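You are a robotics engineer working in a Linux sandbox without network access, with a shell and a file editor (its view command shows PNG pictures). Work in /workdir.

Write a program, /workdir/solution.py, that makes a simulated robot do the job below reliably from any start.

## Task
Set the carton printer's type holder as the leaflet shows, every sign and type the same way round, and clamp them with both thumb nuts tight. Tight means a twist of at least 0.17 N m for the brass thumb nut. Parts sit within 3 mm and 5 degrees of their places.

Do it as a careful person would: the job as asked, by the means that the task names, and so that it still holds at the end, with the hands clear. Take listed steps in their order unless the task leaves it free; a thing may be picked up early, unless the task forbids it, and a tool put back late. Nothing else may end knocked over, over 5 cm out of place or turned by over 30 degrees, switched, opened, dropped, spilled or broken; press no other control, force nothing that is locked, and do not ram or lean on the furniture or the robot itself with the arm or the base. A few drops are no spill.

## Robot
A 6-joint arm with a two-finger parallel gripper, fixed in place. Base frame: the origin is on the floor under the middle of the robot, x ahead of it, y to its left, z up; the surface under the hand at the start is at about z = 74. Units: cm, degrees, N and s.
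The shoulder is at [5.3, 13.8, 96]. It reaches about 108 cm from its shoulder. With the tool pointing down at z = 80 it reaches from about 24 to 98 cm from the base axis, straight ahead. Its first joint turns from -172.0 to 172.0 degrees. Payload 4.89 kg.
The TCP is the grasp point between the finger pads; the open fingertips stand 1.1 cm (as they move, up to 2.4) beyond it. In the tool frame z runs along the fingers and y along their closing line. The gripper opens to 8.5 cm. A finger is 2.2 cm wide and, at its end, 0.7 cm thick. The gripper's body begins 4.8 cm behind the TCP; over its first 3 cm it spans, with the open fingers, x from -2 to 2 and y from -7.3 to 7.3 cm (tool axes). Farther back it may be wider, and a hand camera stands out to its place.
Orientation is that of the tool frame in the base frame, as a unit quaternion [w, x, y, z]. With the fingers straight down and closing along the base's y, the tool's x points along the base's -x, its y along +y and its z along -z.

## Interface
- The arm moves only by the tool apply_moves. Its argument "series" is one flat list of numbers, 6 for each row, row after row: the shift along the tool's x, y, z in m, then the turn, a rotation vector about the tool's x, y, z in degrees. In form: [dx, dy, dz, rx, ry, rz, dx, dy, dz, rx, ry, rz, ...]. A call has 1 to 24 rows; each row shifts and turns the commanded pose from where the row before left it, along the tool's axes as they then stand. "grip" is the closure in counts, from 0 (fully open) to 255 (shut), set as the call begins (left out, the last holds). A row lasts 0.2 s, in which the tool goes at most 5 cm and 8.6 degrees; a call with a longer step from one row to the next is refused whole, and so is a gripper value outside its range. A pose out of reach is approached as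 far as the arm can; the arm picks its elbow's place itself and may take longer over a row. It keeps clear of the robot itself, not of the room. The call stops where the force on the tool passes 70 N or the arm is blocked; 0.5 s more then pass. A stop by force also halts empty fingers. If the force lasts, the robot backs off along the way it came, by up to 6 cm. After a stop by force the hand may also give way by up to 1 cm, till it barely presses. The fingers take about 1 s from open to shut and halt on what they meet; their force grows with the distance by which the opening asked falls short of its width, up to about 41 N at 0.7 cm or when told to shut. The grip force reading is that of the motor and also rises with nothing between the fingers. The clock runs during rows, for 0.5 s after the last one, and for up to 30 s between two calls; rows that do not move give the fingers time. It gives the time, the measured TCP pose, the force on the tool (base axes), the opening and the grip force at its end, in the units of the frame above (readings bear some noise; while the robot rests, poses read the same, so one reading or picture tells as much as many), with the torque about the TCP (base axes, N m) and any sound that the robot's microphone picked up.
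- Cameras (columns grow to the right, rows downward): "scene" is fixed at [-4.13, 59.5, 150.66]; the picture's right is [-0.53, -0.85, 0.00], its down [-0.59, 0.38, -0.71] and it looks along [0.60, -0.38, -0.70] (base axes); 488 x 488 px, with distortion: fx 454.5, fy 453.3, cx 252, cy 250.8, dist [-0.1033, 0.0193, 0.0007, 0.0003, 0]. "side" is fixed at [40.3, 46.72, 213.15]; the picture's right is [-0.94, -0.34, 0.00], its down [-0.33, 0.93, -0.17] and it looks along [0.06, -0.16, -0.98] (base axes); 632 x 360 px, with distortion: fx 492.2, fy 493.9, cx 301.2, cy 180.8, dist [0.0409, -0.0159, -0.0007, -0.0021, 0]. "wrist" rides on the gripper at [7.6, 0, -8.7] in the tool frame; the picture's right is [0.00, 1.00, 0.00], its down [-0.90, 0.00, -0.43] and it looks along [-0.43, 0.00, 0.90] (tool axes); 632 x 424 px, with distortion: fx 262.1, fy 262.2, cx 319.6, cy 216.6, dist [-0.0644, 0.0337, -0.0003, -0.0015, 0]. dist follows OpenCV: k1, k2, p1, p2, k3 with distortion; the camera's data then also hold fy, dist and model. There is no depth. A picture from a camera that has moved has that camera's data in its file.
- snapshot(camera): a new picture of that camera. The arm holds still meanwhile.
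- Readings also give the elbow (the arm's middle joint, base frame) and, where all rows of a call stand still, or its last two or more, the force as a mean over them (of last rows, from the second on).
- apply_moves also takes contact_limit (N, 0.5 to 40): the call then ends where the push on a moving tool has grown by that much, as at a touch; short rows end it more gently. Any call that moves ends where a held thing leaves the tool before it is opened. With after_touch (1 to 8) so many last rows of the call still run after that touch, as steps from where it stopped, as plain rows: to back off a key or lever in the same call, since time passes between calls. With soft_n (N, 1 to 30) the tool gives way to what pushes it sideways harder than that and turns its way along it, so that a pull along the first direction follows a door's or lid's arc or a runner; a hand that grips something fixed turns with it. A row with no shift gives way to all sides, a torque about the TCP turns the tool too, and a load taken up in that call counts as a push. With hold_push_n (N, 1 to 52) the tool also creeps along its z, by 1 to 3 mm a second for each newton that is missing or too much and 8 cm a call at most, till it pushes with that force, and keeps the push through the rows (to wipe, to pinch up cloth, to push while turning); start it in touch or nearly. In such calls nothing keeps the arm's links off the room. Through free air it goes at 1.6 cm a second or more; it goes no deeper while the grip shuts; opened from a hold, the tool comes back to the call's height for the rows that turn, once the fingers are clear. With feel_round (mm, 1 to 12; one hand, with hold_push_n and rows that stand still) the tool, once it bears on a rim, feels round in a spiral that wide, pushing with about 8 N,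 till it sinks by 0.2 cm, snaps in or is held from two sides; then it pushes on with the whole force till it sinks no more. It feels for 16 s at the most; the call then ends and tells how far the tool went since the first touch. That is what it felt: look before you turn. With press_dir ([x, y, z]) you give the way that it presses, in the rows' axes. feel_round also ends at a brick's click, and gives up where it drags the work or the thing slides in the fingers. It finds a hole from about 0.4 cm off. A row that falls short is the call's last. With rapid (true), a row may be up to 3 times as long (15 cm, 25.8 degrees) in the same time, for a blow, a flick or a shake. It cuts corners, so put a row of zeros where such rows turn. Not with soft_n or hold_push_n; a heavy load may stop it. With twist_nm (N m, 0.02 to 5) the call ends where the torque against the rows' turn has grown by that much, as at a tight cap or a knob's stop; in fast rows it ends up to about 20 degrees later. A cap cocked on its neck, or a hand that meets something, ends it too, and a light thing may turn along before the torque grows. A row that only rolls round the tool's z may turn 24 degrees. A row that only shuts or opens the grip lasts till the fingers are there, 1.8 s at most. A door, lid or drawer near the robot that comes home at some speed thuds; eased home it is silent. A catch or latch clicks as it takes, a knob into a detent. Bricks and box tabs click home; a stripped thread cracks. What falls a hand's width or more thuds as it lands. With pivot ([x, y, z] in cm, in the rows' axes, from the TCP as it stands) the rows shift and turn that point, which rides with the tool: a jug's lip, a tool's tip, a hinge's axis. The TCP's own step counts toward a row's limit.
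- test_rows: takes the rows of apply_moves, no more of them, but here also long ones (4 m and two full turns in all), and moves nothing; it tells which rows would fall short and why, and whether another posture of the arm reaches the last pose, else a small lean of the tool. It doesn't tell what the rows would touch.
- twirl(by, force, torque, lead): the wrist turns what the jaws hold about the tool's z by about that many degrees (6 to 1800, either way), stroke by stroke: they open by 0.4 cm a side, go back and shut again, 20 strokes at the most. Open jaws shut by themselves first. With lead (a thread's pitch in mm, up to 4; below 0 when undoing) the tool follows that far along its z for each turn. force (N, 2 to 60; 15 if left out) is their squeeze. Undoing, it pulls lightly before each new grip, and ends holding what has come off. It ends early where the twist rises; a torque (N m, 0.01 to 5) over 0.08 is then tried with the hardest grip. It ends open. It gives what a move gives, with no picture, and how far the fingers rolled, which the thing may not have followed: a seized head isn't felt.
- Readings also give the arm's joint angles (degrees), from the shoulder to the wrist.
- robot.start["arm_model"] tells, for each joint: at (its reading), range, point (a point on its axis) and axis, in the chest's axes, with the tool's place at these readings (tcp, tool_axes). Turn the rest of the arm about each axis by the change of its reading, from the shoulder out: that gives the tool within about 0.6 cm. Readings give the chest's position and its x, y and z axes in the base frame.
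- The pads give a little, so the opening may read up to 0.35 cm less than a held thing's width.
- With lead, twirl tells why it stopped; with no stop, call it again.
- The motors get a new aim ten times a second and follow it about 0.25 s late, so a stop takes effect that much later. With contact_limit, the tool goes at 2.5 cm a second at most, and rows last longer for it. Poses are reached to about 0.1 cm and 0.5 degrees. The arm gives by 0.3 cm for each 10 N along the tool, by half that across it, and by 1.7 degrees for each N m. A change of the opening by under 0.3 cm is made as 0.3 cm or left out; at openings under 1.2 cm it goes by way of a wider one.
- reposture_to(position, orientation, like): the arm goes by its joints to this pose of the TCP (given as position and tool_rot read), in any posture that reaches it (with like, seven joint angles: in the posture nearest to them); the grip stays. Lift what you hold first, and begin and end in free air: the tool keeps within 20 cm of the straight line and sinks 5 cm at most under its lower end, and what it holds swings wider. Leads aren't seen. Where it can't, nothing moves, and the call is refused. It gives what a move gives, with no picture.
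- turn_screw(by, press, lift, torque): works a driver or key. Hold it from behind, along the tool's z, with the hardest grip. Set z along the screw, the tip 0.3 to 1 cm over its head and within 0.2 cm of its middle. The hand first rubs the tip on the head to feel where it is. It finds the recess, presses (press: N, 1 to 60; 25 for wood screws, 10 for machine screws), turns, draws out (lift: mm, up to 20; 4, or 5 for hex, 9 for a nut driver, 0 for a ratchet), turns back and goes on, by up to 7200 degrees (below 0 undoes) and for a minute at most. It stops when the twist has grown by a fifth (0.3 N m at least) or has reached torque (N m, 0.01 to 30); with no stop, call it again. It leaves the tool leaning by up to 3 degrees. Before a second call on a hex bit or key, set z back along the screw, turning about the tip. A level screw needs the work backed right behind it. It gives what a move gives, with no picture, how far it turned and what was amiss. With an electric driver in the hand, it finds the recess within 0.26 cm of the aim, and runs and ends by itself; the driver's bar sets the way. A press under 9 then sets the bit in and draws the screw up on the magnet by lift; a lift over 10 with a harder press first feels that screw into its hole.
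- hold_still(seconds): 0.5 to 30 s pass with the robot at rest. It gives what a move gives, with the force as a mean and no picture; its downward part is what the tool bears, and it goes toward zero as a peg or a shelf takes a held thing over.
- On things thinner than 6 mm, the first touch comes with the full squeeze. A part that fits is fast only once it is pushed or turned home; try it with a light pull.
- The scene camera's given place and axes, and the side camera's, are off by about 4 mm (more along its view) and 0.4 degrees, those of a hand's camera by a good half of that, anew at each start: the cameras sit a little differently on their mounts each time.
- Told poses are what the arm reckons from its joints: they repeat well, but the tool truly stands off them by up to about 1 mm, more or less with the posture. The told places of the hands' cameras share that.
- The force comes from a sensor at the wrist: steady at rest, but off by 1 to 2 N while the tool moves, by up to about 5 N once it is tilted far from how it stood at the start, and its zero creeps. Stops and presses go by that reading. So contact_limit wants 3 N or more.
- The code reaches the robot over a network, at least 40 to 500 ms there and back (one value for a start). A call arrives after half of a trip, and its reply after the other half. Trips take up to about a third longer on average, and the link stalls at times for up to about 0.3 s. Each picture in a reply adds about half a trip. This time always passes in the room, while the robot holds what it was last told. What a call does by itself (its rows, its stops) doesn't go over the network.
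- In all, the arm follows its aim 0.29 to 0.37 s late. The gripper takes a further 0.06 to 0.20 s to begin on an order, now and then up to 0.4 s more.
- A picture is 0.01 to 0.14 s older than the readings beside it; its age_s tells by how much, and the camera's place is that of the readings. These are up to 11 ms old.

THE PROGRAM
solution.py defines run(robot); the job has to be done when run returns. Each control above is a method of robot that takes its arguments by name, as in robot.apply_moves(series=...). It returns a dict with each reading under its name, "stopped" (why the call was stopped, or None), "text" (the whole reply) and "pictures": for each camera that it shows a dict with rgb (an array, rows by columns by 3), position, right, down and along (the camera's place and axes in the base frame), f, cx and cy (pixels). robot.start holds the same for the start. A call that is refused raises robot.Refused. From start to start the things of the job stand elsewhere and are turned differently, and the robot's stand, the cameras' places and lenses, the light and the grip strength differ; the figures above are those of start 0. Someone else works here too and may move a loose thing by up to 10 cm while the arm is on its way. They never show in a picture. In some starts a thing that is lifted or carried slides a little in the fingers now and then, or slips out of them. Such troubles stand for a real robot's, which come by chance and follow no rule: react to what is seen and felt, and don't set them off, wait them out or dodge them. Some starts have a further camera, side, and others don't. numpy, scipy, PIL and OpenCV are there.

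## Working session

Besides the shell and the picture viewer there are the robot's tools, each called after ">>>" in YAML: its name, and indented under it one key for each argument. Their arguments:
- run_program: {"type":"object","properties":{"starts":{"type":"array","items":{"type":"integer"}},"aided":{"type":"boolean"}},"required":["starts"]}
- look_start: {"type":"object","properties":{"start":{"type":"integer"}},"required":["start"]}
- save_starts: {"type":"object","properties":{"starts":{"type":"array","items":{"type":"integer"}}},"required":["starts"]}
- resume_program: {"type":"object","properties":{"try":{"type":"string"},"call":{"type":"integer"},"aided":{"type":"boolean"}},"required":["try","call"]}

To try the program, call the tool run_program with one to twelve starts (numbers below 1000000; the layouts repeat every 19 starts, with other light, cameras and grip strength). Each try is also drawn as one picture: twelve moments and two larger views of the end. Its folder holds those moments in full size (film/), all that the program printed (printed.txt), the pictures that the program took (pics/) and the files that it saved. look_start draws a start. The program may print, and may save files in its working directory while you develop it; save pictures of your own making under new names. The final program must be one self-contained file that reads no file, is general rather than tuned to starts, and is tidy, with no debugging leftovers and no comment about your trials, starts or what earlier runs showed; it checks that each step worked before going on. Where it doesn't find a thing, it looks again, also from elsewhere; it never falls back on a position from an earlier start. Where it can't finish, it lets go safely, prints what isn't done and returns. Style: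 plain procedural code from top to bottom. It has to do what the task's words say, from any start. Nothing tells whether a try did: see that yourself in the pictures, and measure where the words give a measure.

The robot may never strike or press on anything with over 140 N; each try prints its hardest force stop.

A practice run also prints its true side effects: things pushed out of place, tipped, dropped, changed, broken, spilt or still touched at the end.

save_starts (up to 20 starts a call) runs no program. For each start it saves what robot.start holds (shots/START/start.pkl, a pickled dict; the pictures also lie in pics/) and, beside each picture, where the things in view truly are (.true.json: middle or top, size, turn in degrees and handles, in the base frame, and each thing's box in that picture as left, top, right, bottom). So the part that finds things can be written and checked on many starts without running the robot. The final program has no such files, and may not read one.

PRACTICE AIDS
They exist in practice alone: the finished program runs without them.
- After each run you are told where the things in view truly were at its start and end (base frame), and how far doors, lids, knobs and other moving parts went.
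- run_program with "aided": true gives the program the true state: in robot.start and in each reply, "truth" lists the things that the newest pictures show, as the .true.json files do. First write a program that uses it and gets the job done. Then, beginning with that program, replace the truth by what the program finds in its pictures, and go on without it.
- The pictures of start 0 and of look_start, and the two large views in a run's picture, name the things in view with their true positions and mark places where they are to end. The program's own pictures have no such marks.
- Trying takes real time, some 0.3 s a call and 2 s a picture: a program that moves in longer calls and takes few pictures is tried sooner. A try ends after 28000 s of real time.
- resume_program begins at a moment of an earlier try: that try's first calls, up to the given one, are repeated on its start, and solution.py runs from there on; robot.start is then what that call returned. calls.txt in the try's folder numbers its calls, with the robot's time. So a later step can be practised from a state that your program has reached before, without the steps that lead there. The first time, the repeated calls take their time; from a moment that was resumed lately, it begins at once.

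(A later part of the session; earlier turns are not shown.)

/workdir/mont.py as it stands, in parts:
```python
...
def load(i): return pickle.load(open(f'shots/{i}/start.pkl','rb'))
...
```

```bash
cd /workdir; grep -v '^go.*None' $(ls -d runs/*|tail -1)/printed.txt
```

```text
round [64.44 19.34 79.8 ] -121.9 [-0.6, 0.1, -0.5] [-0.01, -0.08, -0.01] 3.63 0.2 182.7 None [] ['truth', 'pictures']
twirl [64.42 19.33 79.59] 38.9 [-0.2, 0.1, -0.6] [-0.02, -0.03, 0.0] 3.72 0.1 252.3 None ['fingers rolled: 1100.0\nstrokes: 7'] ['fingers rolled', 'strokes', 'truth', 'pictures']
[([58.4, 29.2, 76.0], -57.0), ([58.1, 29.1, 76.9], -57.0), ([45.3, 10.4, 74.7], 98.0), ([64.4, 19.3, 77.5], -126.0)]
twirl [64.39 19.32 79.52] 97.4 [-0.6, 0.0, -0.1] [0.01, -0.06, -0.01] 3.63 0.1 291.8 the twist at the wrist rose to the torque asked for ['fingers rolled: 301.0\nstrokes: 4\nstopped: the twist at the wrist rose to the torque asked for'] ['fingers rolled', 'strokes', 'truth', 'pictures']
[([58.4, 29.2, 76.0], -57.0), ([58.1, 29.1, 76.9], -57.0), ([45.3, 10.4, 74.7], 98.0), ([64.4, 19.3, 77.4], -128.0)]
rest [64.39 19.32 79.53] 97.4 [-0.7, 0.1, -0.2] [-0.01, -0.09, 0.0] 3.63 0.0 293.5 None [] ['truth', 'pictures']
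round [64.4  19.33 79.53] -159.8 [-0.5, 0.0, 0.2] [0.0, -0.06, 0.0] 3.63 0.1 296.5 None [] ['truth', 'pictures']
grip [64.4  19.32 79.53] -159.8 [-0.4, -0.9, 0.2] [0.28, -0.02, -0.05] 2.49 40.5 298.3 None [] ['chest axes', 'truth', 'pictures']
turn [64.4  19.33 79.53] -161.4 [-0.2, 0.0, 0.1] [0.09, -0.04, 0.22] 2.49 40.5 299.7 None [] ['truth', 'pictures']
[([58.4, 29.2, 76.0], -57.0), ([58.1, 29.1, 76.9], -57.0), ([45.3, 10.4, 74.7], 98.0), ([64.4, 19.3, 77.4], -128.0)]
turn [64.4  19.33 79.52] -163.4 [-0.1, 0.8, 0.3] [-0.07, -0.06, 0.24] 2.49 40.8 301.4 None [] ['truth', 'pictures']
turn [64.41 19.32 79.52] -165.4 [0.1, -0.1, -0.1] [0.12, 0.0, 0.17] 2.49 40.2 302.8 None [] ['truth', 'pictures']
turn [64.41 19.32 79.52] -167.5 [0.4, -0.5, -0.1] [-0.07, 0.03, 0.16] 2.49 41.2 304.2 None [] ['truth', 'pictures']
turn [64.41 19.32 79.51] -169.7 [0.0, 0.8, -0.2] [-0.1, -0.01, 0.14] 2.43 40.8 305.6 None [] ['truth', 'pictures']
[([58.4, 29.2, 76.0], -57.0), ([58.1, 29.1, 76.9], -57.0), ([45.3, 10.4, 74.7], 98.0), ([64.4, 19.3, 77.4], -129.0)]
turn [64.41 19.32 79.51] -171.6 [-0.9, 0.0, -0.4] [-0.01, -0.12, 0.18] 2.43 40.7 307.4 None [] ['truth', 'pictures']
turn [64.41 19.32 79.51] -173.2 [-0.4, 0.0, 0.0] [-0.06, -0.05, 0.25] 2.4 41.0 308.7 None [] ['truth', 'pictures']
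turn [64.41 19.32 79.51] -175.2 [-0.6, -0.8, 0.1] [0.31, -0.07, 0.14] 2.4 41.2 310.1 None [] ['truth', 'pictures']
turn [64.4  19.31 79.5 ] -177.1 [0.0, -1.2, 0.6] [0.09, 0.03, 0.33] 2.4 40.8 311.4 None [] ['truth', 'pictures']
[([58.4, 29.2, 76.0], -57.0), ([58.1, 29.1, 76.9], -57.0), ([45.3, 10.4, 74.7], 98.0), ([64.4, 19.3, 77.4], -131.0)]
turn [64.4  19.31 79.5 ] -179.0 [0.6, 1.1, -0.2] [-0.25, 0.03, 0.33] 2.43 40.6 313.2 None [] ['truth', 'pictures']
turn [64.41 19.32 79.49] 178.7 [0.3, -1.0, -0.3] [-0.05, 0.1, 0.26] 2.43 40.9 314.6 None [] ['truth', 'pictures']
turn [64.4  19.31 79.49] 177.0 [-1.3, 0.1, 0.3] [0.14, -0.18, 0.28] 2.43 40.6 316.0 None [] ['truth', 'pictures']
turn [64.4  19.31 79.49] 174.8 [1.2, -0.6, 0.0] [0.01, -0.08, 0.43] 2.43 41.1 317.4 None [] ['truth', 'pictures']
[([58.4, 29.2, 76.0], -57.0), ([58.1, 29.1, 76.9], -57.0), ([45.3, 10.4, 74.7], 98.0), ([64.4, 19.3, 77.4], -137.0)]
turn [64.41 19.31 79.48] 172.8 [0.3, 0.4, 0.6] [0.03, -0.1, 0.42] 2.43 41.0 319.2 None [] ['truth', 'pictures']
turn [64.41 19.31 79.48] 170.9 [0.3, -0.1, 0.1] [0.06, -0.11, 0.47] 2.43 40.8 320.6 None [] ['truth', 'pictures']
turn [64.4  19.31 79.48] 169.0 [0.0, 0.3, 0.0] [-0.08, -0.07, 0.46] 2.43 40.3 322.0 None [] ['truth', 'pictures']
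turn [64.4  19.31 79.48] 166.4 [-2.4, -0.5, 0.1] [0.18, -0.12, 0.15] 2.49 40.7 324.4 None [] ['truth', 'pictures']
[([58.4, 29.2, 76.0], -57.0), ([58.1, 29.1, 76.9], -57.0), ([45.3, 10.4, 74.7], 98.0), ([64.4, 19.3, 77.4], -141.0)]
turn [64.41 19.31 79.49] 164.9 [0.0, -0.4, 0.3] [-0.21, -0.02, 0.38] 2.49 41.2 326.2 None [] ['truth', 'pictures']
turn [64.4  19.31 79.49] 162.8 [-1.0, -0.7, -0.2] [-0.03, -0.03, 0.31] 2.49 40.6 327.6 None [] ['truth', 'pictures']
turn [64.4  19.31 79.5 ] 160.8 [-0.1, 0.0, -0.3] [-0.12, -0.11, 0.38] 2.49 40.3 328.9 None [] ['truth', 'pictures']
turn [64.4  19.31 79.5 ] 158.8 [0.1, -0.7, 0.2] [0.09, 0.02, 0.33] 2.49 40.9 330.3 None [] ['truth', 'pictures']
[([58.4, 29.2, 76.0], -57.0), ([58.1, 29.1, 76.9], -57.0), ([45.3, 10.4, 74.7], 98.0), ([64.4, 19.3, 77.4], -143.0)]
turn [64.4  19.31 79.51] 156.8 [-0.8, -1.0, -0.1] [0.07, -0.1, 0.32] 2.49 41.2 332.1 None [] ['truth', 'pictures']
turn [64.4  19.31 79.52] 154.7 [-1.6, -0.6, -0.2] [0.1, -0.18, 0.25] 2.49 41.2 333.5 None [] ['truth', 'pictures']
turn [64.4  19.31 79.52] 152.6 [-1.0, 0.0, 0.0] [-0.22, -0.04, 0.19] 2.49 41.0 334.9 None [] ['truth', 'pictures']
[([58.4, 29.2, 76.0], -57.0), ([58.1, 29.1, 76.9], -57.0), ([45.3, 10.4, 74.7], 98.0), ([64.4, 19.3, 77.4], -143.0)]
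```

```bash
cd /workdir && ls -la && cat dev.py geo.py base2.py && ls runs shots/0 shots/0/pics
```

```text
total 24620
drwxr-xr-x  6 agent agent    4096 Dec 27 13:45 .
drwxr-xr-x 22 root  root     4096 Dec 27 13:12 ..
-rw-r--r--  1 agent agent 3517044 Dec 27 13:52 a0.png
-rw-r--r--  1 agent agent 5880873 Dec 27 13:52 a1.png
-rw-r--r--  1 agent agent 2120411 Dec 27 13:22 a2.png
-rw-r--r--  1 agent agent    1684 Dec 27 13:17 base.py
-rw-r--r--  1 agent agent    2053 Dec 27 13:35 base2.py
-rw-r--r--  1 agent agent     236 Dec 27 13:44 cal_cam.pkl
-rw-r--r--  1 agent agent     236 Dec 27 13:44 cal_tool.pkl
-rw-r--r--  1 agent agent    1473 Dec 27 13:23 dev.py
-rw-r--r--  1 agent agent    2174 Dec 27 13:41 fit1.py
-rw-r--r--  1 agent agent    1320 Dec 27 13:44 fit2.py
-rw-r--r--  1 agent agent     238 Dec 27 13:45 fit3.py
-rw-r--r--  1 agent agent     691 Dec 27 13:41 geo.py
-rw-r--r--  1 agent agent    1414 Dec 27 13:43 k_diff.pkl
-rw-r--r--  1 agent agent    1414 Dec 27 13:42 k_norm.pkl
-rw-r--r--  1 agent agent 2124575 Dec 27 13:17 m_scene_0.png
-rw-r--r--  1 agent agent 2200200 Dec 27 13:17 m_scene_1.png
-rw-r--r--  1 agent agent 2360804 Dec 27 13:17 m_scene_2.png
-rw-r--r--  1 agent agent 2061633 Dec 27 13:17 m_wrist_0.png
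-rw-r--r--  1 agent agent 2164641 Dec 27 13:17 m_wrist_1.png
-rw-r--r--  1 agent agent 2685786 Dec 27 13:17 m_wrist_2.png
-rw-r--r--  1 agent agent     611 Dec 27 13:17 mont.py
drwxr-xr-x  2 agent agent    4096 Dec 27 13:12 pics
drwxr-xr-x 11 agent agent    4096 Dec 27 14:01 runs
drwxr-xr-x 21 agent agent    4096 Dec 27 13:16 shots
-rw-r--r--  1 agent agent    3110 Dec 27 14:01 solution.py
drwxr-xr-x  3 agent agent    4096 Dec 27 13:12 start0
import numpy as np, cv2, json, glob
def loadpic(f):
    d=json.load(open(f.replace('.png','.json')))
    for k in ('position','right','down','along','dist'): d[k]=np.array(d[k],float)
    d['rgb']=cv2.imread(f)[...,::-1].copy(); return d
def proj(c,P):
    Q=np.asarray(P,float)-c['position']
    z=Q@c['along']; x=Q@c['right']/z; y=Q@c['down']/z
    k1,k2,p1,p2,k3=c['dist']; r=x*x+y*y; g=1+r*(k1+r*(k2+r*k3))
    return np.stack([c['f']*(x*g+2*p1*x*y+p2*(r+2*x*x))+c['cx'],c['fy']*(y*g+p1*(r+2*y*y)+2*p2*x*y)+c['cy']],-1)
def rect(c,o,ex,ey,xr,yr,s):
    X,Y=np.meshgrid(np.arange(xr[0],xr[1],1/s),np.arange(yr[1],yr[0],-1/s))
    uv=proj(c,np.array(o)+X[...,None]*ex+Y[...,None]*ey).astype(np.float32)
    return cv2.remap(c['rgb'],uv[...,0],uv[...,1],cv2.INTER_CUBIC)
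def axes(yaw):
    y=np.radians(yaw); return np.array([np.cos(y),np.sin(y),0]),np.array([-np.sin(y),np.cos(y),0])
def grid(im,xr,yr,s,step=1):
    im=im.copy(); o=im.copy()
    for x in np.arange(np.ceil(xr[0]/step)*step,xr[1],step):
        u=int(round((x-xr[0])*s)); cv2.line(o,(u,0),(u,im.shape[0]),(0,255,0),1); cv2.putText(im,'%g'%x,(u+2,12),0,0.4,(255,255,0))
    for y in np.arange(np.ceil(yr[0]/step)*step,yr[1],step):
        v=int(round((yr[1]-y)*s)); cv2.line(o,(0,v),(im.shape[1],v),(0,255,0),1); cv2.putText(im,'%g'%y,(2,v-2),0,0.4,(255,255,0))
    return cv2.addWeighted(im,0.75,o,0.25,0)
def save(n,im,g=1.0): cv2.imwrite(n,(255*(np.clip(im,0,255)[...,::-1]/255.)**g).astype(np.uint8))
from dev import *
import pickle
from scipy.spatial.transform import Rotation as Rot
from scipy.optimize import least_squares
from scipy.ndimage import map_coordinates
V=[pickle.load(open(f,'rb')) for f in sorted(glob.glob('runs/007_start0/v*.pkl'))]
def toolpose(read):
    w,x,y,z=read['tool_rot']; return np.array(read['position']),Rot.from_quat([x,y,z,w]).as_matrix()
def corrected(c,k):
    C=np.c_[c['right'],c['down'],c['along']]; U,_,W=np.linalg.svd(C); C=U@W
    d=dict(c); d['position']=c['position']+C@k[:3]; C=C@Rot.from_rotvec(k[3:6],degrees=True).as_matrix()
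    d['right'],d['down'],d['along']=C.T
    if len(k)>6: d['f']=c['f']*(1+k[6]); d['fy']=c['fy']*(1+k[6])
    return d
import numpy as np, cv2, pickle
from scipy.spatial.transform import Rotation as Rot
CAM=np.array([7.6,0,-8.7]); ez=np.array([0,0,1.])
def pose_of(r):
    w,x,y,z=r['tool_rot']
    return np.array(r['position'],float), Rot.from_quat([x,y,z,w]).as_matrix()
def ori(h,t=0):
    a=np.radians(h); x=np.array([np.cos(a),np.sin(a),0]); z=np.array([0,0,-1.])
    return np.c_[x,np.cross(z,x),z]@Rot.from_rotvec([0,t,0],degrees=True).as_matrix()
def q1(p): return np.degrees(np.arctan2(p[1],p[0])-np.arcsin(13.3/np.hypot(p[0],p[1])))
def unwrap(h,p): return (h-q1(p))%360+q1(p)
class Arm:
    def __init__(s,robot):
        s.robot=robot; s.r=robot.start; s.p,s.R=pose_of(s.r); s.h=unwrap(np.degrees(np.arctan2(s.R[1,0],s.R[0,0])),s.p); s.t=0; s.log=[]
    def path(s,pts,step=4.5,turn=8.0,**k):
        rows=[]
        for p,h,t in pts:
            p=np.array(p,float); h=unwrap(h,p)
            n=max(1,int(np.ceil(max(np.linalg.norm(p-s.p)/step,np.hypot(h-s.h,t-s.t)/turn))))
            p0,h0,t0=s.p,s.h,s.t
            for i in range(1,n+1):
                u=i/n; pn=p0+(p-p0)*u; Rn=ori(h0+(h-h0)*u,t0+(t-t0)*u)
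                rows.append(list(s.R.T@(pn-s.p)/100)+list(Rot.from_matrix(s.R.T@Rn).as_rotvec(degrees=True))); s.p,s.R=pn,Rn
            s.h,s.t=h,t
        for i in range(0,len(rows),24):
            s.r=s.robot.apply_moves(series=[float(v) for r in rows[i:i+24] for v in r],**k)
        p,R=pose_of(s.r)
        print('go',np.round(s.p,2),round(s.h,1),'err',np.round(p-s.p,2),np.round(Rot.from_matrix(s.R.T@R).as_rotvec(degrees=True),2),s.r['wrist_force'],s.r['finger_gap'],s.r['finger_force'],s.r['stopped'],s.r['clock'])
        if s.r['stopped'] or np.linalg.norm(p-s.p)>0.3: s.p=p
        return s.r
    def go(s,p,h,t=0,**k): return s.path([(p,h,t)],**k)
    def snap(s,tag):
        r=s.robot.snapshot(camera='wrist'); s.log.append(dict(tag=tag,pic=r['pictures']['wrist'],read={k:v for k,v in s.r.items() if k not in('pictures','truth')},truth=r.get('truth')))
        pickle.dump(s.log[-1],open('v%03d.pkl'%len(s.log),'wb')); return r
runs:
002_start8
003_start0
004_start0
005_start0
006_start0
007_start0
008_start0
009_start0
010_start0

shots/0:
pics
start.pkl

shots/0/pics:
000_scene.json
000_scene.png
000_scene.true.json
000_side.json
000_side.png
000_side.true.json
000_wrist.json
000_wrist.png
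000_wrist.true.json
```

```bash
cd /workdir && cat fit3.py && cat solution.py && cat shots/0/pics/000_scene.true.json | head -80
```

```text
from fit2 import *
np.set_printoptions(suppress=True,precision=3,linewidth=150)
X=pickle.load(open('cal_tool.pkl','rb'))
def cam(i): return corrected(fromtool(V[i]),X[5:])
def tr(i,n): return [t for t in V[i]['truth'] if t['name']==n][0]
import numpy as np, cv2, pickle
from scipy.spatial.transform import Rotation as Rot
CAM=np.array([7.6,0,-8.7]); ez=np.array([0,0,1.])
def pose_of(r):
    w,x,y,z=r['tool_rot']
    return np.array(r['position'],float), Rot.from_quat([x,y,z,w]).as_matrix()
def ori(h,t=0):
    a=np.radians(h); x=np.array([np.cos(a),np.sin(a),0]); z=np.array([0,0,-1.])
    return np.c_[x,np.cross(z,x),z]@Rot.from_rotvec([0,t,0],degrees=True).as_matrix()
def q1(p): return np.degrees(np.arctan2(p[1],p[0])-np.arcsin(13.3/np.hypot(p[0],p[1])))
def unwrap(h,p): return (h-q1(p))%360+q1(p)
class Arm:
    def __init__(s,robot):
        s.robot=robot; s.r=robot.start; s.p,s.R=pose_of(s.r); s.h=unwrap(np.degrees(np.arctan2(s.R[1,0],s.R[0,0])),s.p); s.t=0; s.log=[]
    def path(s,pts,step=4.5,turn=8.0,**k):
        rows=[]
        for p,h,t in pts:
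            p=np.array(p,float); h=unwrap(h,p)
            n=max(1,int(np.ceil(max(np.linalg.norm(p-s.p)/step,np.hypot(h-s.h,t-s.t)/turn))))
            p0,h0,t0=s.p,s.h,s.t
            for i in range(1,n+1):
                u=i/n; pn=p0+(p-p0)*u; Rn=ori(h0+(h-h0)*u,t0+(t-t0)*u)
                rows.append(list(s.R.T@(pn-s.p)/100)+list(Rot.from_matrix(s.R.T@Rn).as_rotvec(degrees=True))); s.p,s.R=pn,Rn
            s.h,s.t=h,t
        for i in range(0,len(rows),24):
            s.r=s.robot.apply_moves(series=[float(v) for r in rows[i:i+24] for v in r],**k)
        p,R=pose_of(s.r)
        print('go',np.round(s.p,2),round(s.h,1),'err',np.round(p-s.p,2),np.round(Rot.from_matrix(s.R.T@R).as_rotvec(degrees=True),2),s.r['wrist_force'],s.r['finger_gap'],s.r['finger_force'],s.r['stopped'],s.r['clock'])
        if s.r['stopped'] or np.linalg.norm(p-s.p)>0.3: s.p=p
        return s.r
    def go(s,p,h,t=0,**k): return s.path([(p,h,t)],**k)
    def snap(s,tag):
        r=s.robot.snapshot(camera='wrist'); s.log.append(dict(tag=tag,pic=r['pictures']['wrist'],read={k:v for k,v in s.r.items() if k not in('pictures','truth')},truth=r.get('truth')))
        pickle.dump(s.log[-1],open('v%03d.pkl'%len(s.log),'wb')); return r
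def run(robot):
    def call(tag,f,**k):
        r=getattr(robot,f)(**k); p,R=pose_of(r)
        print(tag,p,round(np.degrees(np.arctan2(R[1,0],R[0,0])),1),r['wrist_force'],r['ft_torque'],r['finger_gap'],r['finger_force'],r['clock'],r['stopped'],r['text'].split('chest axes')[1].split('\n',1)[1:],[k for k in r][14:])
        return r
    def nut(): print([(t['centre'],t['yaw']) for t in robot.snapshot(camera='wrist')['truth'] if 'nut' in t['name'] or 'holder' in t['name'] or 'bar' in t['name']])
    r=call('round','apply_moves',series=[0,0,0,0,0,-23]*5)
    for i in range(4):
        r=call('twirl','twirl',by=1800,lead=1.0,torque=0.25); nut()
        if len(r['text'].split('chest axes')[1].split('\n'))>3: break
    call('rest','hold_still',seconds=0.5)
    h=np.degrees(np.arctan2(*pose_of(r)[1][1::-1,0]))%360
    call('round','apply_moves',series=[0,0,0,0,0,(h-200)/10]*10)
    call('grip','apply_moves',series=[0]*6,grip=255)
    for i in range(24):
        r=call('turn','apply_moves',series=[0,0,0,0,0,1]*2)
        if i%4==0: nut()
    nut()
{"time_s": 0.0, "things": [{"name": "type holder", "centre": [58.4, 29.2, 76.0], "size": [27.0, 13.6, 3.9], "yaw": -57.0, "tilt": 0, "foot_top_z": [74.0, 77.9], "box": [157, 230, 266, 333]}, {"name": "arrows block", "centre": [28.5, 38.6, 75.5], "size": [4.8, 5.2, 3.0], "yaw": -85.0, "tilt": 0, "foot_top_z": [74.0, 77.0], "box": [233, 381, 271, 421]}, {"name": "glass block", "centre": [29.8, 27.7, 75.5], "size": [4.8, 5.2, 3.0], "yaw": 136.0, "tilt": 0, "foot_top_z": [74.0, 77.0], "box": [281, 349, 311, 383]}, {"name": "umbrella block", "centre": [41.5, 57.9, 75.5], "size": [4.8, 5.2, 3.0], "yaw": 48.0, "tilt": 0, "foot_top_z": [74.0, 77.0], "box": [106, 379, 142, 414]}, {"name": "letter ar type", "centre": [74.8, 11.4, 75.5], "size":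 [2.8, 4.4, 3.0], "yaw": -156.0, "tilt": 0, "foot_top_z": [74.0, 77.0], "box": [235, 200, 253, 219]}, {"name": "figure four type", "centre": [72.4, -3.7, 75.5], "size": [2.8, 4.4, 3.0], "yaw": -102.0, "tilt": 0, "foot_top_z": [74.0, 77.0], "box": [288, 185, 304, 204]}, {"name": "figure seven type", "centre": [82.5, 12.7, 75.5], "size": [2.8, 4.4, 3.0], "yaw": 61.0, "tilt": 0, "foot_top_z": [74.0, 77.0], "box": [219, 186, 231, 204]}, {"name": "letter ef type", "centre": [43.6, 42.2, 75.5], "size": [2.8, 4.4, 3.0], "yaw": 106.0, "tilt": 0, "foot_top_z": [74.0, 77.0], "box": [182, 335, 208, 363]}, {"name": "figure two type", "centre": [49.3, 5.5, 75.5], "size": [2.8, 4.4, 3.0], "yaw": -78.0, "tilt": 0, "foot_top_z": [74.0, 77.0], "box": [311, 248, 333, 270]}, {"name": "clamp bar", "centre": [45.4, 21.9, 74.9], "size": [25.6, 2.6, 1.9], "yaw": -51.0, "tilt": 0, "foot_top_z": [74.0, 75.9], "box": [250, 260, 295, 352]}, {"name": "brass thumb nut", "centre": [45.3, 10.4, 74.7], "size": [2.5, 2.5, 1.4], "yaw": 98.0, "tilt": 0, "foot_top_z": [74.0, 75.4], "box": [311, 274, 323, 285]}, {"name": "brass thumb nut", "centre": [42.9, 15.5, 74.7], "size": [2.5, 2.5, 1.4], "yaw": -102.0, "tilt": 0, "foot_top_z": [74.0, 75.4], "box": [300, 290, 311, 302]}, {"name": "letter tee type", "centre": [59.4, 2.8, 75.5], "size": [2.8, 4.4, 3.0], "yaw": -45.0, "tilt": 0, "foot_top_z": [74.0, 77.0], "box": [296, 222, 315, 239]}, {"name": "leaflet", "centre": [73.8, 51.3, 87.3], "size": [42.0, 19.3, 26.5], "yaw": -51.0, "tilt": 0, "foot_top_z": [74.0, 100.5], "box": [-7, 124, 176, 362]}]}
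```

```bash
cd /workdir && cat fit1.py fit2.py && ls runs/003_start0 runs/003_start0/pics runs/008_start0 | head -100
```

```text
from geo import *
def rect_edges(x0,x1,y0,y1,sign,step=0.25,margin=0.3):
    # points, tangents, normals (pointing out of the blue), 
    out=[]
    for (a,b,n) in [((x0,y0),(x1,y0),(0,-1)),((x0,y1),(x1,y1),(0,1)),((x0,y0),(x0,y1),(-1,0)),((x1,y0),(x1,y1),(1,0))]:
        a,b=np.array(a,float),np.array(b,float); L=np.linalg.norm(b-a)
        out.append((a,b,np.array(n)*sign))
    return out
G0=dict(ox=8.5,oy=6.5,bp=5.4,bw=2.5,by0=0.5,by1=5.9,tp=3.2,tw=1.5,ty0=-5.9,ty1=-1.3,h=0.4,e=0.0)
def model(g):
    E=rect_edges(-g['ox'],g['ox'],-g['oy'],g['oy'],1)
    for k in(-1,0,1): E+=rect_edges(k*g['bp']-g['bw'],k*g['bp']+g['bw'],g['by0'],g['by1'],-1)
    for k in range(-2,3): E+=rect_edges(k*g['tp']-g['tw'],k*g['tp']+g['tw'],g['ty0'],g['ty1'],-1)
    P=[];N=[]
    for i,(a,b,n) in enumerate(E):
        u=np.linspace(0.03,0.97,40) if i<4 else np.linspace(0.2,0.8,8)
        P.append(a+u[:,None]*(b-a)); N.append(np.tile(n,(len(u),1)))
    P=np.vstack(P);N=np.vstack(N)
    return np.c_[P,np.zeros(len(P))],np.c_[N,np.zeros(len(N))]
def place(P,q):
    R=Rot.from_euler('z',q[3],degrees=True).as_matrix(); return P@R.T+q[:3],R
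def blue(c):
    a=c['rgb'].astype(np.float32); return (a[...,2]-a[...,0])/(a.sum(-1)/3+25)
def blue2(c):
    a=c['rgb'].astype(np.float32); return (a[...,2]-a[...,0])/100
def measure(c,F,W,Nw,rad):
    uv=proj(c,W); T=np.cross(Nw,[0,0,1.]); t=proj(c,W+T*0.05)-uv; t/=np.linalg.norm(t,axis=1)[:,None]
    n=np.c_[-t[:,1],t[:,0]]; n*=np.sign(((proj(c,W+Nw*0.05)-uv)*n).sum(1))[:,None]
    s=np.arange(-rad-1.5,rad+1.51,0.25)
    pr=np.mean([map_coordinates(F,(uv[:,None]+s[None,:,None]*n[:,None]+k*t[:,None])[...,::-1].transpose(2,0,1),order=1,cval=np.nan) for k in(-2,-1,0,1,2)],0)
    from scipy.ndimage import gaussian_filter1d
    g=-gaussian_filter1d(np.nan_to_num(pr),2.5,axis=1,order=1,mode='nearest')*4
    g[:,:6]=0;g[:,-6:]=0
    i=g.argmax(1).clip(1,len(s)-2); r=np.arange(len(i)); a,b,d=g[r,i-1],g[r,i],g[r,i+1]
    off=s[i]+0.25*0.5*(a-d)/(a-2*b+d-1e-9)
    ok=(b>0.02)&np.isfinite(pr).all(1)&(i>6)&(i<len(s)-7)&(c['rgb'][uv[:,1].clip(0,423).astype(int),uv[:,0].clip(0,631).astype(int)].max(1)>45)
    return uv+off[:,None]*n,n,ok
from fit1 import *
g=dict(ox=8.4,oy=6.4,bp=5.4,bw=2.48,by0=0.52,by1=5.88,tp=3.2,tw=1.48,ty0=-5.88,ty1=-1.32,h=0.45,e=0.0)
q,_,K=pickle.load(open('k_diff.pkl','rb'))
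views=V[:19]; P,N=model(g); W,R=place(P,q); Nw=N@R.T
K=K.copy()
for it in range(2):
  M=[]
  for i,v in enumerate(views):
    c=corrected(v['pic'],K[i]); uv,n,ok=measure(c,blue2(c),W,Nw,2.5); M.append((uv,n,ok))
    K[i]=least_squares(lambda k:(((proj(corrected(v['pic'],k[:6]),W)-uv)*n).sum(1)+k[6])[ok],np.r_[K[i],0],loss='soft_l1',f_scale=0.3).x[:6]
Ct=np.c_[[0,1,0],[-0.9034,0,-0.4288],[-0.4288,0,0.9034]]
def fromtool(v):
    p,R=toolpose(v['read']); c=dict(v['pic']); C=np.c_[c['right'],c['down'],c['along']]; R=C@Ct.T
    c['position']=p+R@[7.56,0,-8.55]; return c
if __name__=='__main__':
 for name,cams in [('told cam',[v['pic'] for v in views]),('told tool',[fromtool(v) for v in views])]:
  for nk in (6,7):
    def res(x,split=False):
        W,_=place(P,x[:4]); o=[(((proj(corrected(c,x[5:]),W)-uv)*n).sum(1)+x[4])[ok] for c,(uv,n,ok) in zip(cams,M)]
        return o if split else np.concatenate(o)
    s=least_squares(res,np.r_[q,0,np.zeros(nk)],loss='soft_l1',f_scale=0.3)
    print(name,np.round(s.x,3),s.cost); print(np.round([np.median(abs(r)) for r in res(s.x,True)],2))
    if nk==6: pickle.dump(s.x,open('cal_%s.pkl'%name[5:],'wb'))
runs/003_start0:
calls.txt
film
film.png
pics
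printed.txt
solution.py

runs/003_start0/pics:
000_scene.json
000_scene.png
000_side.json
000_side.png
000_wrist.json
000_wrist.png
002_wrist.json
002_wrist.png
004_wrist.json
004_wrist.png
007_wrist.json
007_wrist.png
009_wrist.json
009_wrist.png
011_wrist.json
011_wrist.png
014_wrist.json
014_wrist.png
016_wrist.json
016_wrist.png

runs/008_start0:
calls.txt
film
film.png
pics
printed.txt
solution.py
v001.pkl
v002.pkl
v003.pkl
v004.pkl
v005.pkl
v006.pkl
v007.pkl
v008.pkl
v009.pkl
v010.pkl
v011.pkl
v012.pkl
v013.pkl
v014.pkl
v015.pkl
v016.pkl
v017.pkl
v018.pkl
v019.pkl
v020.pkl
v021.pkl
v022.pkl
v023.pkl
v024.pkl
v025.pkl
v026.pkl
v027.pkl
v028.pkl
v029.pkl
v030.pkl
v031.pkl
v032.pkl
v033.pkl
v034.pkl
v035.pkl
v036.pkl
v037.pkl
v038.pkl
v039.pkl
v040.pkl
v041.pkl
v042.pkl
v043.pkl
```

View /workdir/m_scene_0.png

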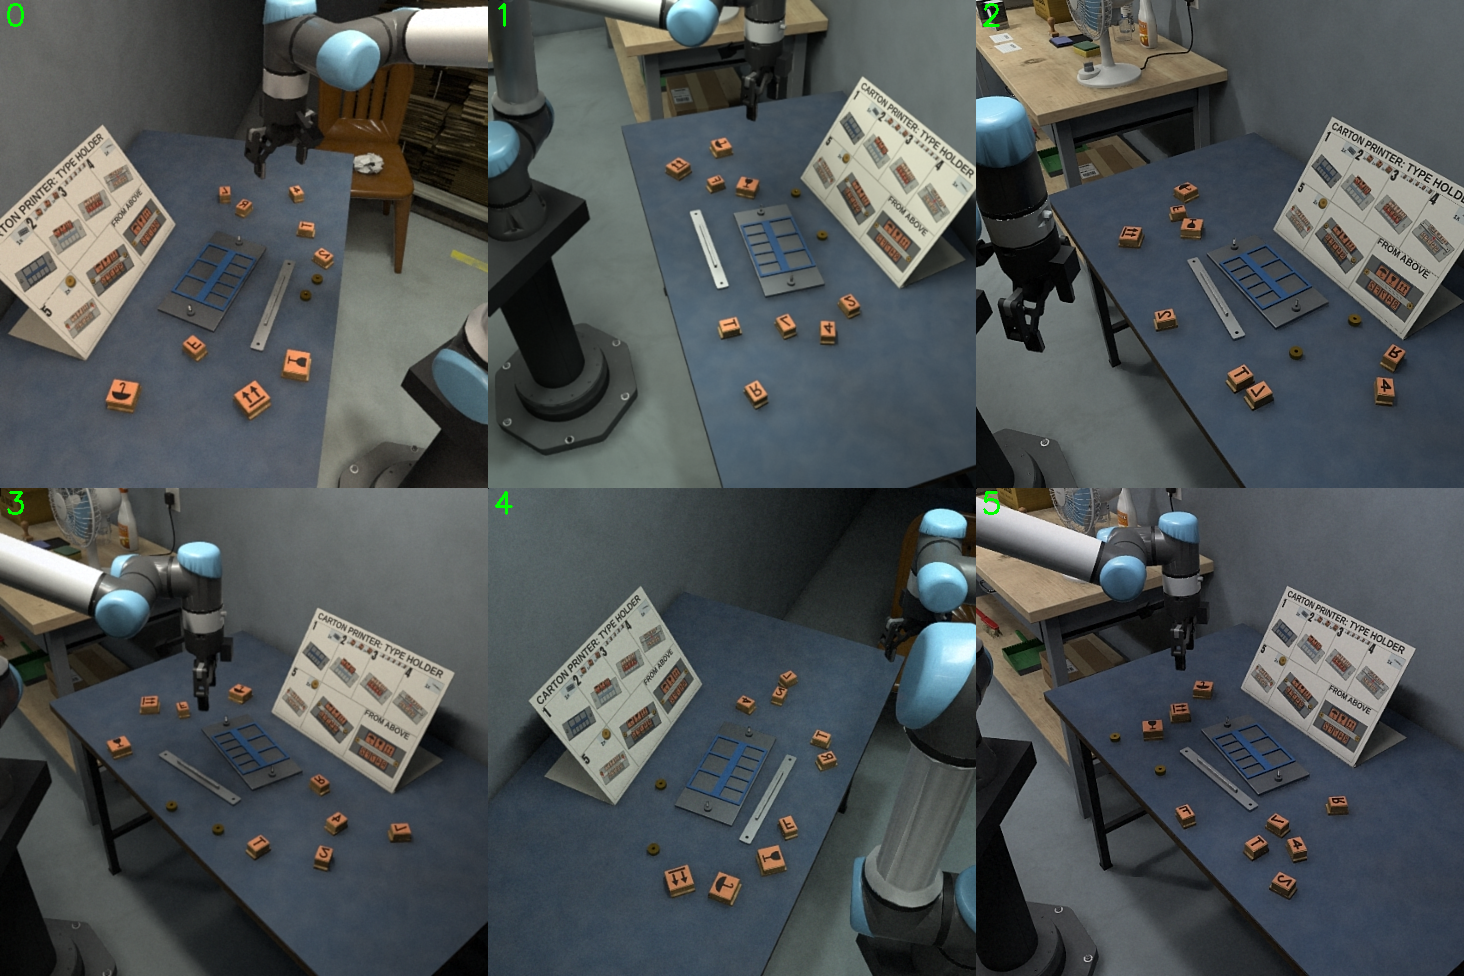

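View /workdir/m_wrist_0.png

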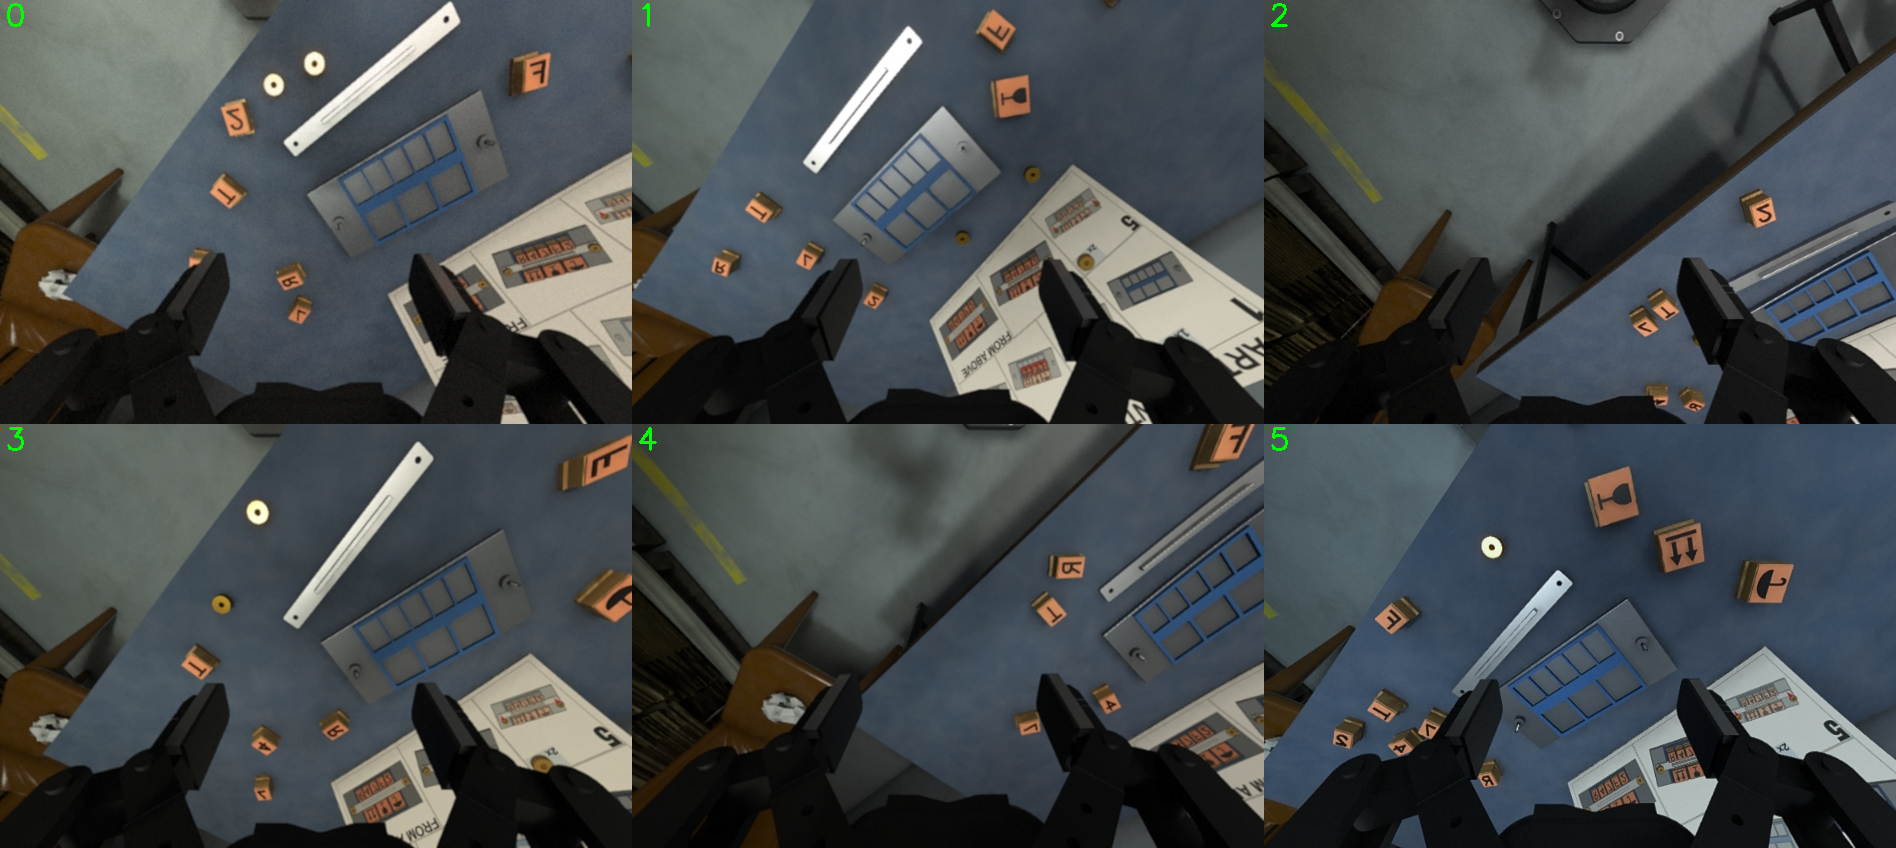

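```bash
cd /workdir && cat > m8.py <<'E'
import pickle,glob,cv2,numpy as np,sys
def mont(files,name,cols=3,g=0.7,sc=1.0):
    ims=[]
    for f in files:
        v=pickle.load(open(f,'rb')); im=(255*(v['pic']['rgb'][...,::-1]/255.)**g).astype(np.uint8).copy()
        im=cv2.resize(im,None,fx=sc,fy=sc)
        cv2.putText(im,f[-7:-4]+' '+str(v['tag']),(5,20),0,0.6,(0,255,0),2); ims.append(im)
    while len(ims)%cols: ims.append(ims[0]*0)
    cv2.imwrite(name,np.vstack([np.hstack(ims[i:i+cols]) for i in range(0,len(ims),cols)]))
if __name__=='__main__':
    F=sorted(glob.glob('runs/008_start0/v*.pkl'))
    mont([F[i] for i in (8,9,10,11,12,13,14,15,20)],'a0.png')
    mont([F[i] for i in (24,26,28,29,31,34,36,38,39)],'a1.png')
E
python m8.py; cat runs/008_start0/solution.py | sed -n 30,200p
```

```text
        return s.r
    def go(s,p,h,t=0,**k): return s.path([(p,h,t)],**k)
    def snap(s,tag):
        r=s.robot.snapshot(camera='wrist'); s.log.append(dict(tag=tag,pic=r['pictures']['wrist'],read={k:v for k,v in s.r.items() if k not in('pictures','truth')},truth=r.get('truth')))
        pickle.dump(s.log[-1],open('v%03d.pkl'%len(s.log),'wb')); return r
def cnt(w): return int(round(255*(1-w/8.5)))
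def run(robot):
    a=Arm(robot)
    T={t['name']:t for t in robot.start['truth']}
    Y=-57.22; y=np.radians(Y); ex=np.array([np.cos(y),np.sin(y),0]); ey=np.array([-np.sin(y),np.cos(y),0]); H=np.array([58.443,29.331,0])
    def call(tag,f,**k):
        r=getattr(robot,f)(**k); a.r=r; p,R=pose_of(r)
        print(tag,p,np.round([(p-H)@ex,(p-H)@ey],2),np.round(Rot.from_matrix(a.R.T@R).as_rotvec(degrees=True),2),r['wrist_force'],r['ft_torque'],r['finger_gap'],r['finger_force'],r['clock'],r['text'].split('chest axes')[1].split('\n',1)[1:])
        return r
    def sync():
        a.p,a.R=pose_of(a.r); a.h=unwrap(np.degrees(np.arctan2(a.R[1,0],a.R[0,0])),a.p)
    def fine(p,h):
        a.go(p,h)
        e=np.array(p)-pose_of(a.r)[0]
        if np.abs(e[:2]).max()>0.05: a.go(p+e,h); a.p=np.array(p,float)
    for n,w,ext,x,yy,flip in [('glass block',4.4,2.15,0,3.2,180),('letter ef type',3.6,2.27,-3.2,-3.6,0),('figure two type',3.6,2.27,-6.4,-3.6,180)]:
        t=T[n]; c=np.array(t['centre'])+[0.04,0.13,0]; h=t['yaw']+flip
        a.path([([*a.p[:2],max(a.p[2],84)],a.h,0),([*c[:2],84],h,0)],grip=cnt(w+1.6)); a.snap('pre '+n)
        a.go([*c[:2],75.2+ext],h); a.snap('open '+n)
        call('grip','apply_moves',series=[0]*6,grip=255); a.snap('grip '+n)
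        a.go([*c[:2],83],h); a.snap('lift '+n)
        P=H+ex*x+ey*yy; h=Y+flip
        a.go([*P[:2],83],h); a.snap('hover '+n)
        fine([*P[:2],77.1+ext],h); a.snap('low '+n)
        r=call('down','apply_moves',series=[0,0,0.001,0,0,0]*12,contact_limit=5); sync(); a.snap('down '+n)
        if r['position'][2]>76.45+ext:
            call('feel','apply_moves',series=[0]*6*4,hold_push_n=10,feel_round=3); sync(); a.snap('felt '+n)
        call('open','apply_moves',series=[0]*6,grip=cnt(w+0.8))
        a.go([*a.p[:2],84],h); r=a.snap('after '+n); print([t for t in r['truth'] if t['name'] in (n,'type holder')])
    c=np.array([45.37,22.0,0]); h=-51+180
    a.go([*c[:2],84],h,grip=cnt(2.2)); a.snap('pre bar')
    a.go([*c[:2],74.95+2.39],h); a.snap('open bar')
    call('grip','apply_moves',series=[0]*6,grip=255); a.snap('grip bar')
    a.go([*c[:2],83],h); a.snap('lift bar'); call('weigh','hold_still',seconds=0.5)
    P=H-ey*0.4; h=Y+180
    a.go([*P[:2],83],h); a.snap('hover bar')
    fine([*P[:2],78.2+0.95+2.39],h); a.snap('low bar')
    r=call('down','apply_moves',series=[0,0,0.0012,0,0,0]*22,contact_limit=5); sync(); a.snap('down bar')
    if r['position'][2]>76.1+0.95+2.39:
        call('feel','apply_moves',series=[0]*6*4,hold_push_n=10,feel_round=3); sync(); a.snap('felt bar')
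    call('open','apply_moves',series=[0]*6,grip=cnt(1.2));a.snap('opened bar')
    a.go([*a.p[:2],84],h); r=a.snap('after bar'); print([t for t in r['truth'] if t['name'] in ('clamp bar','type holder')])
    c=np.array([42.98,15.61,0]); h=Y+180
    a.go([*c[:2],84],h,grip=cnt(4)); a.snap('pre nut')
    a.go([*c[:2],74.4+2.35],h); a.snap('open nut')
    call('grip','apply_moves',series=[0]*6,grip=255); a.snap('grip nut')
    a.go([*c[:2],84],h); a.snap('lift nut')
    P=H-ey*0.4+ex*11.6
    a.go([*P[:2],84],h); a.snap('hover nut')
    fine([*P[:2],78.2+0.4+2.35],h); a.snap('low nut')
    r=call('down','apply_moves',series=[0,0,0.001,0,0,0]*12,contact_limit=5); sync(); a.snap('down nut')
    call('feel','apply_moves',series=[0]*6*4,hold_push_n=8,feel_round=3); sync(); a.snap('felt nut')
    call('twirl','twirl',by=720,lead=1.0,torque=0.25); sync(); r=a.snap('twirled'); print([t for t in r['truth'] if 'nut' in t['name']])
```

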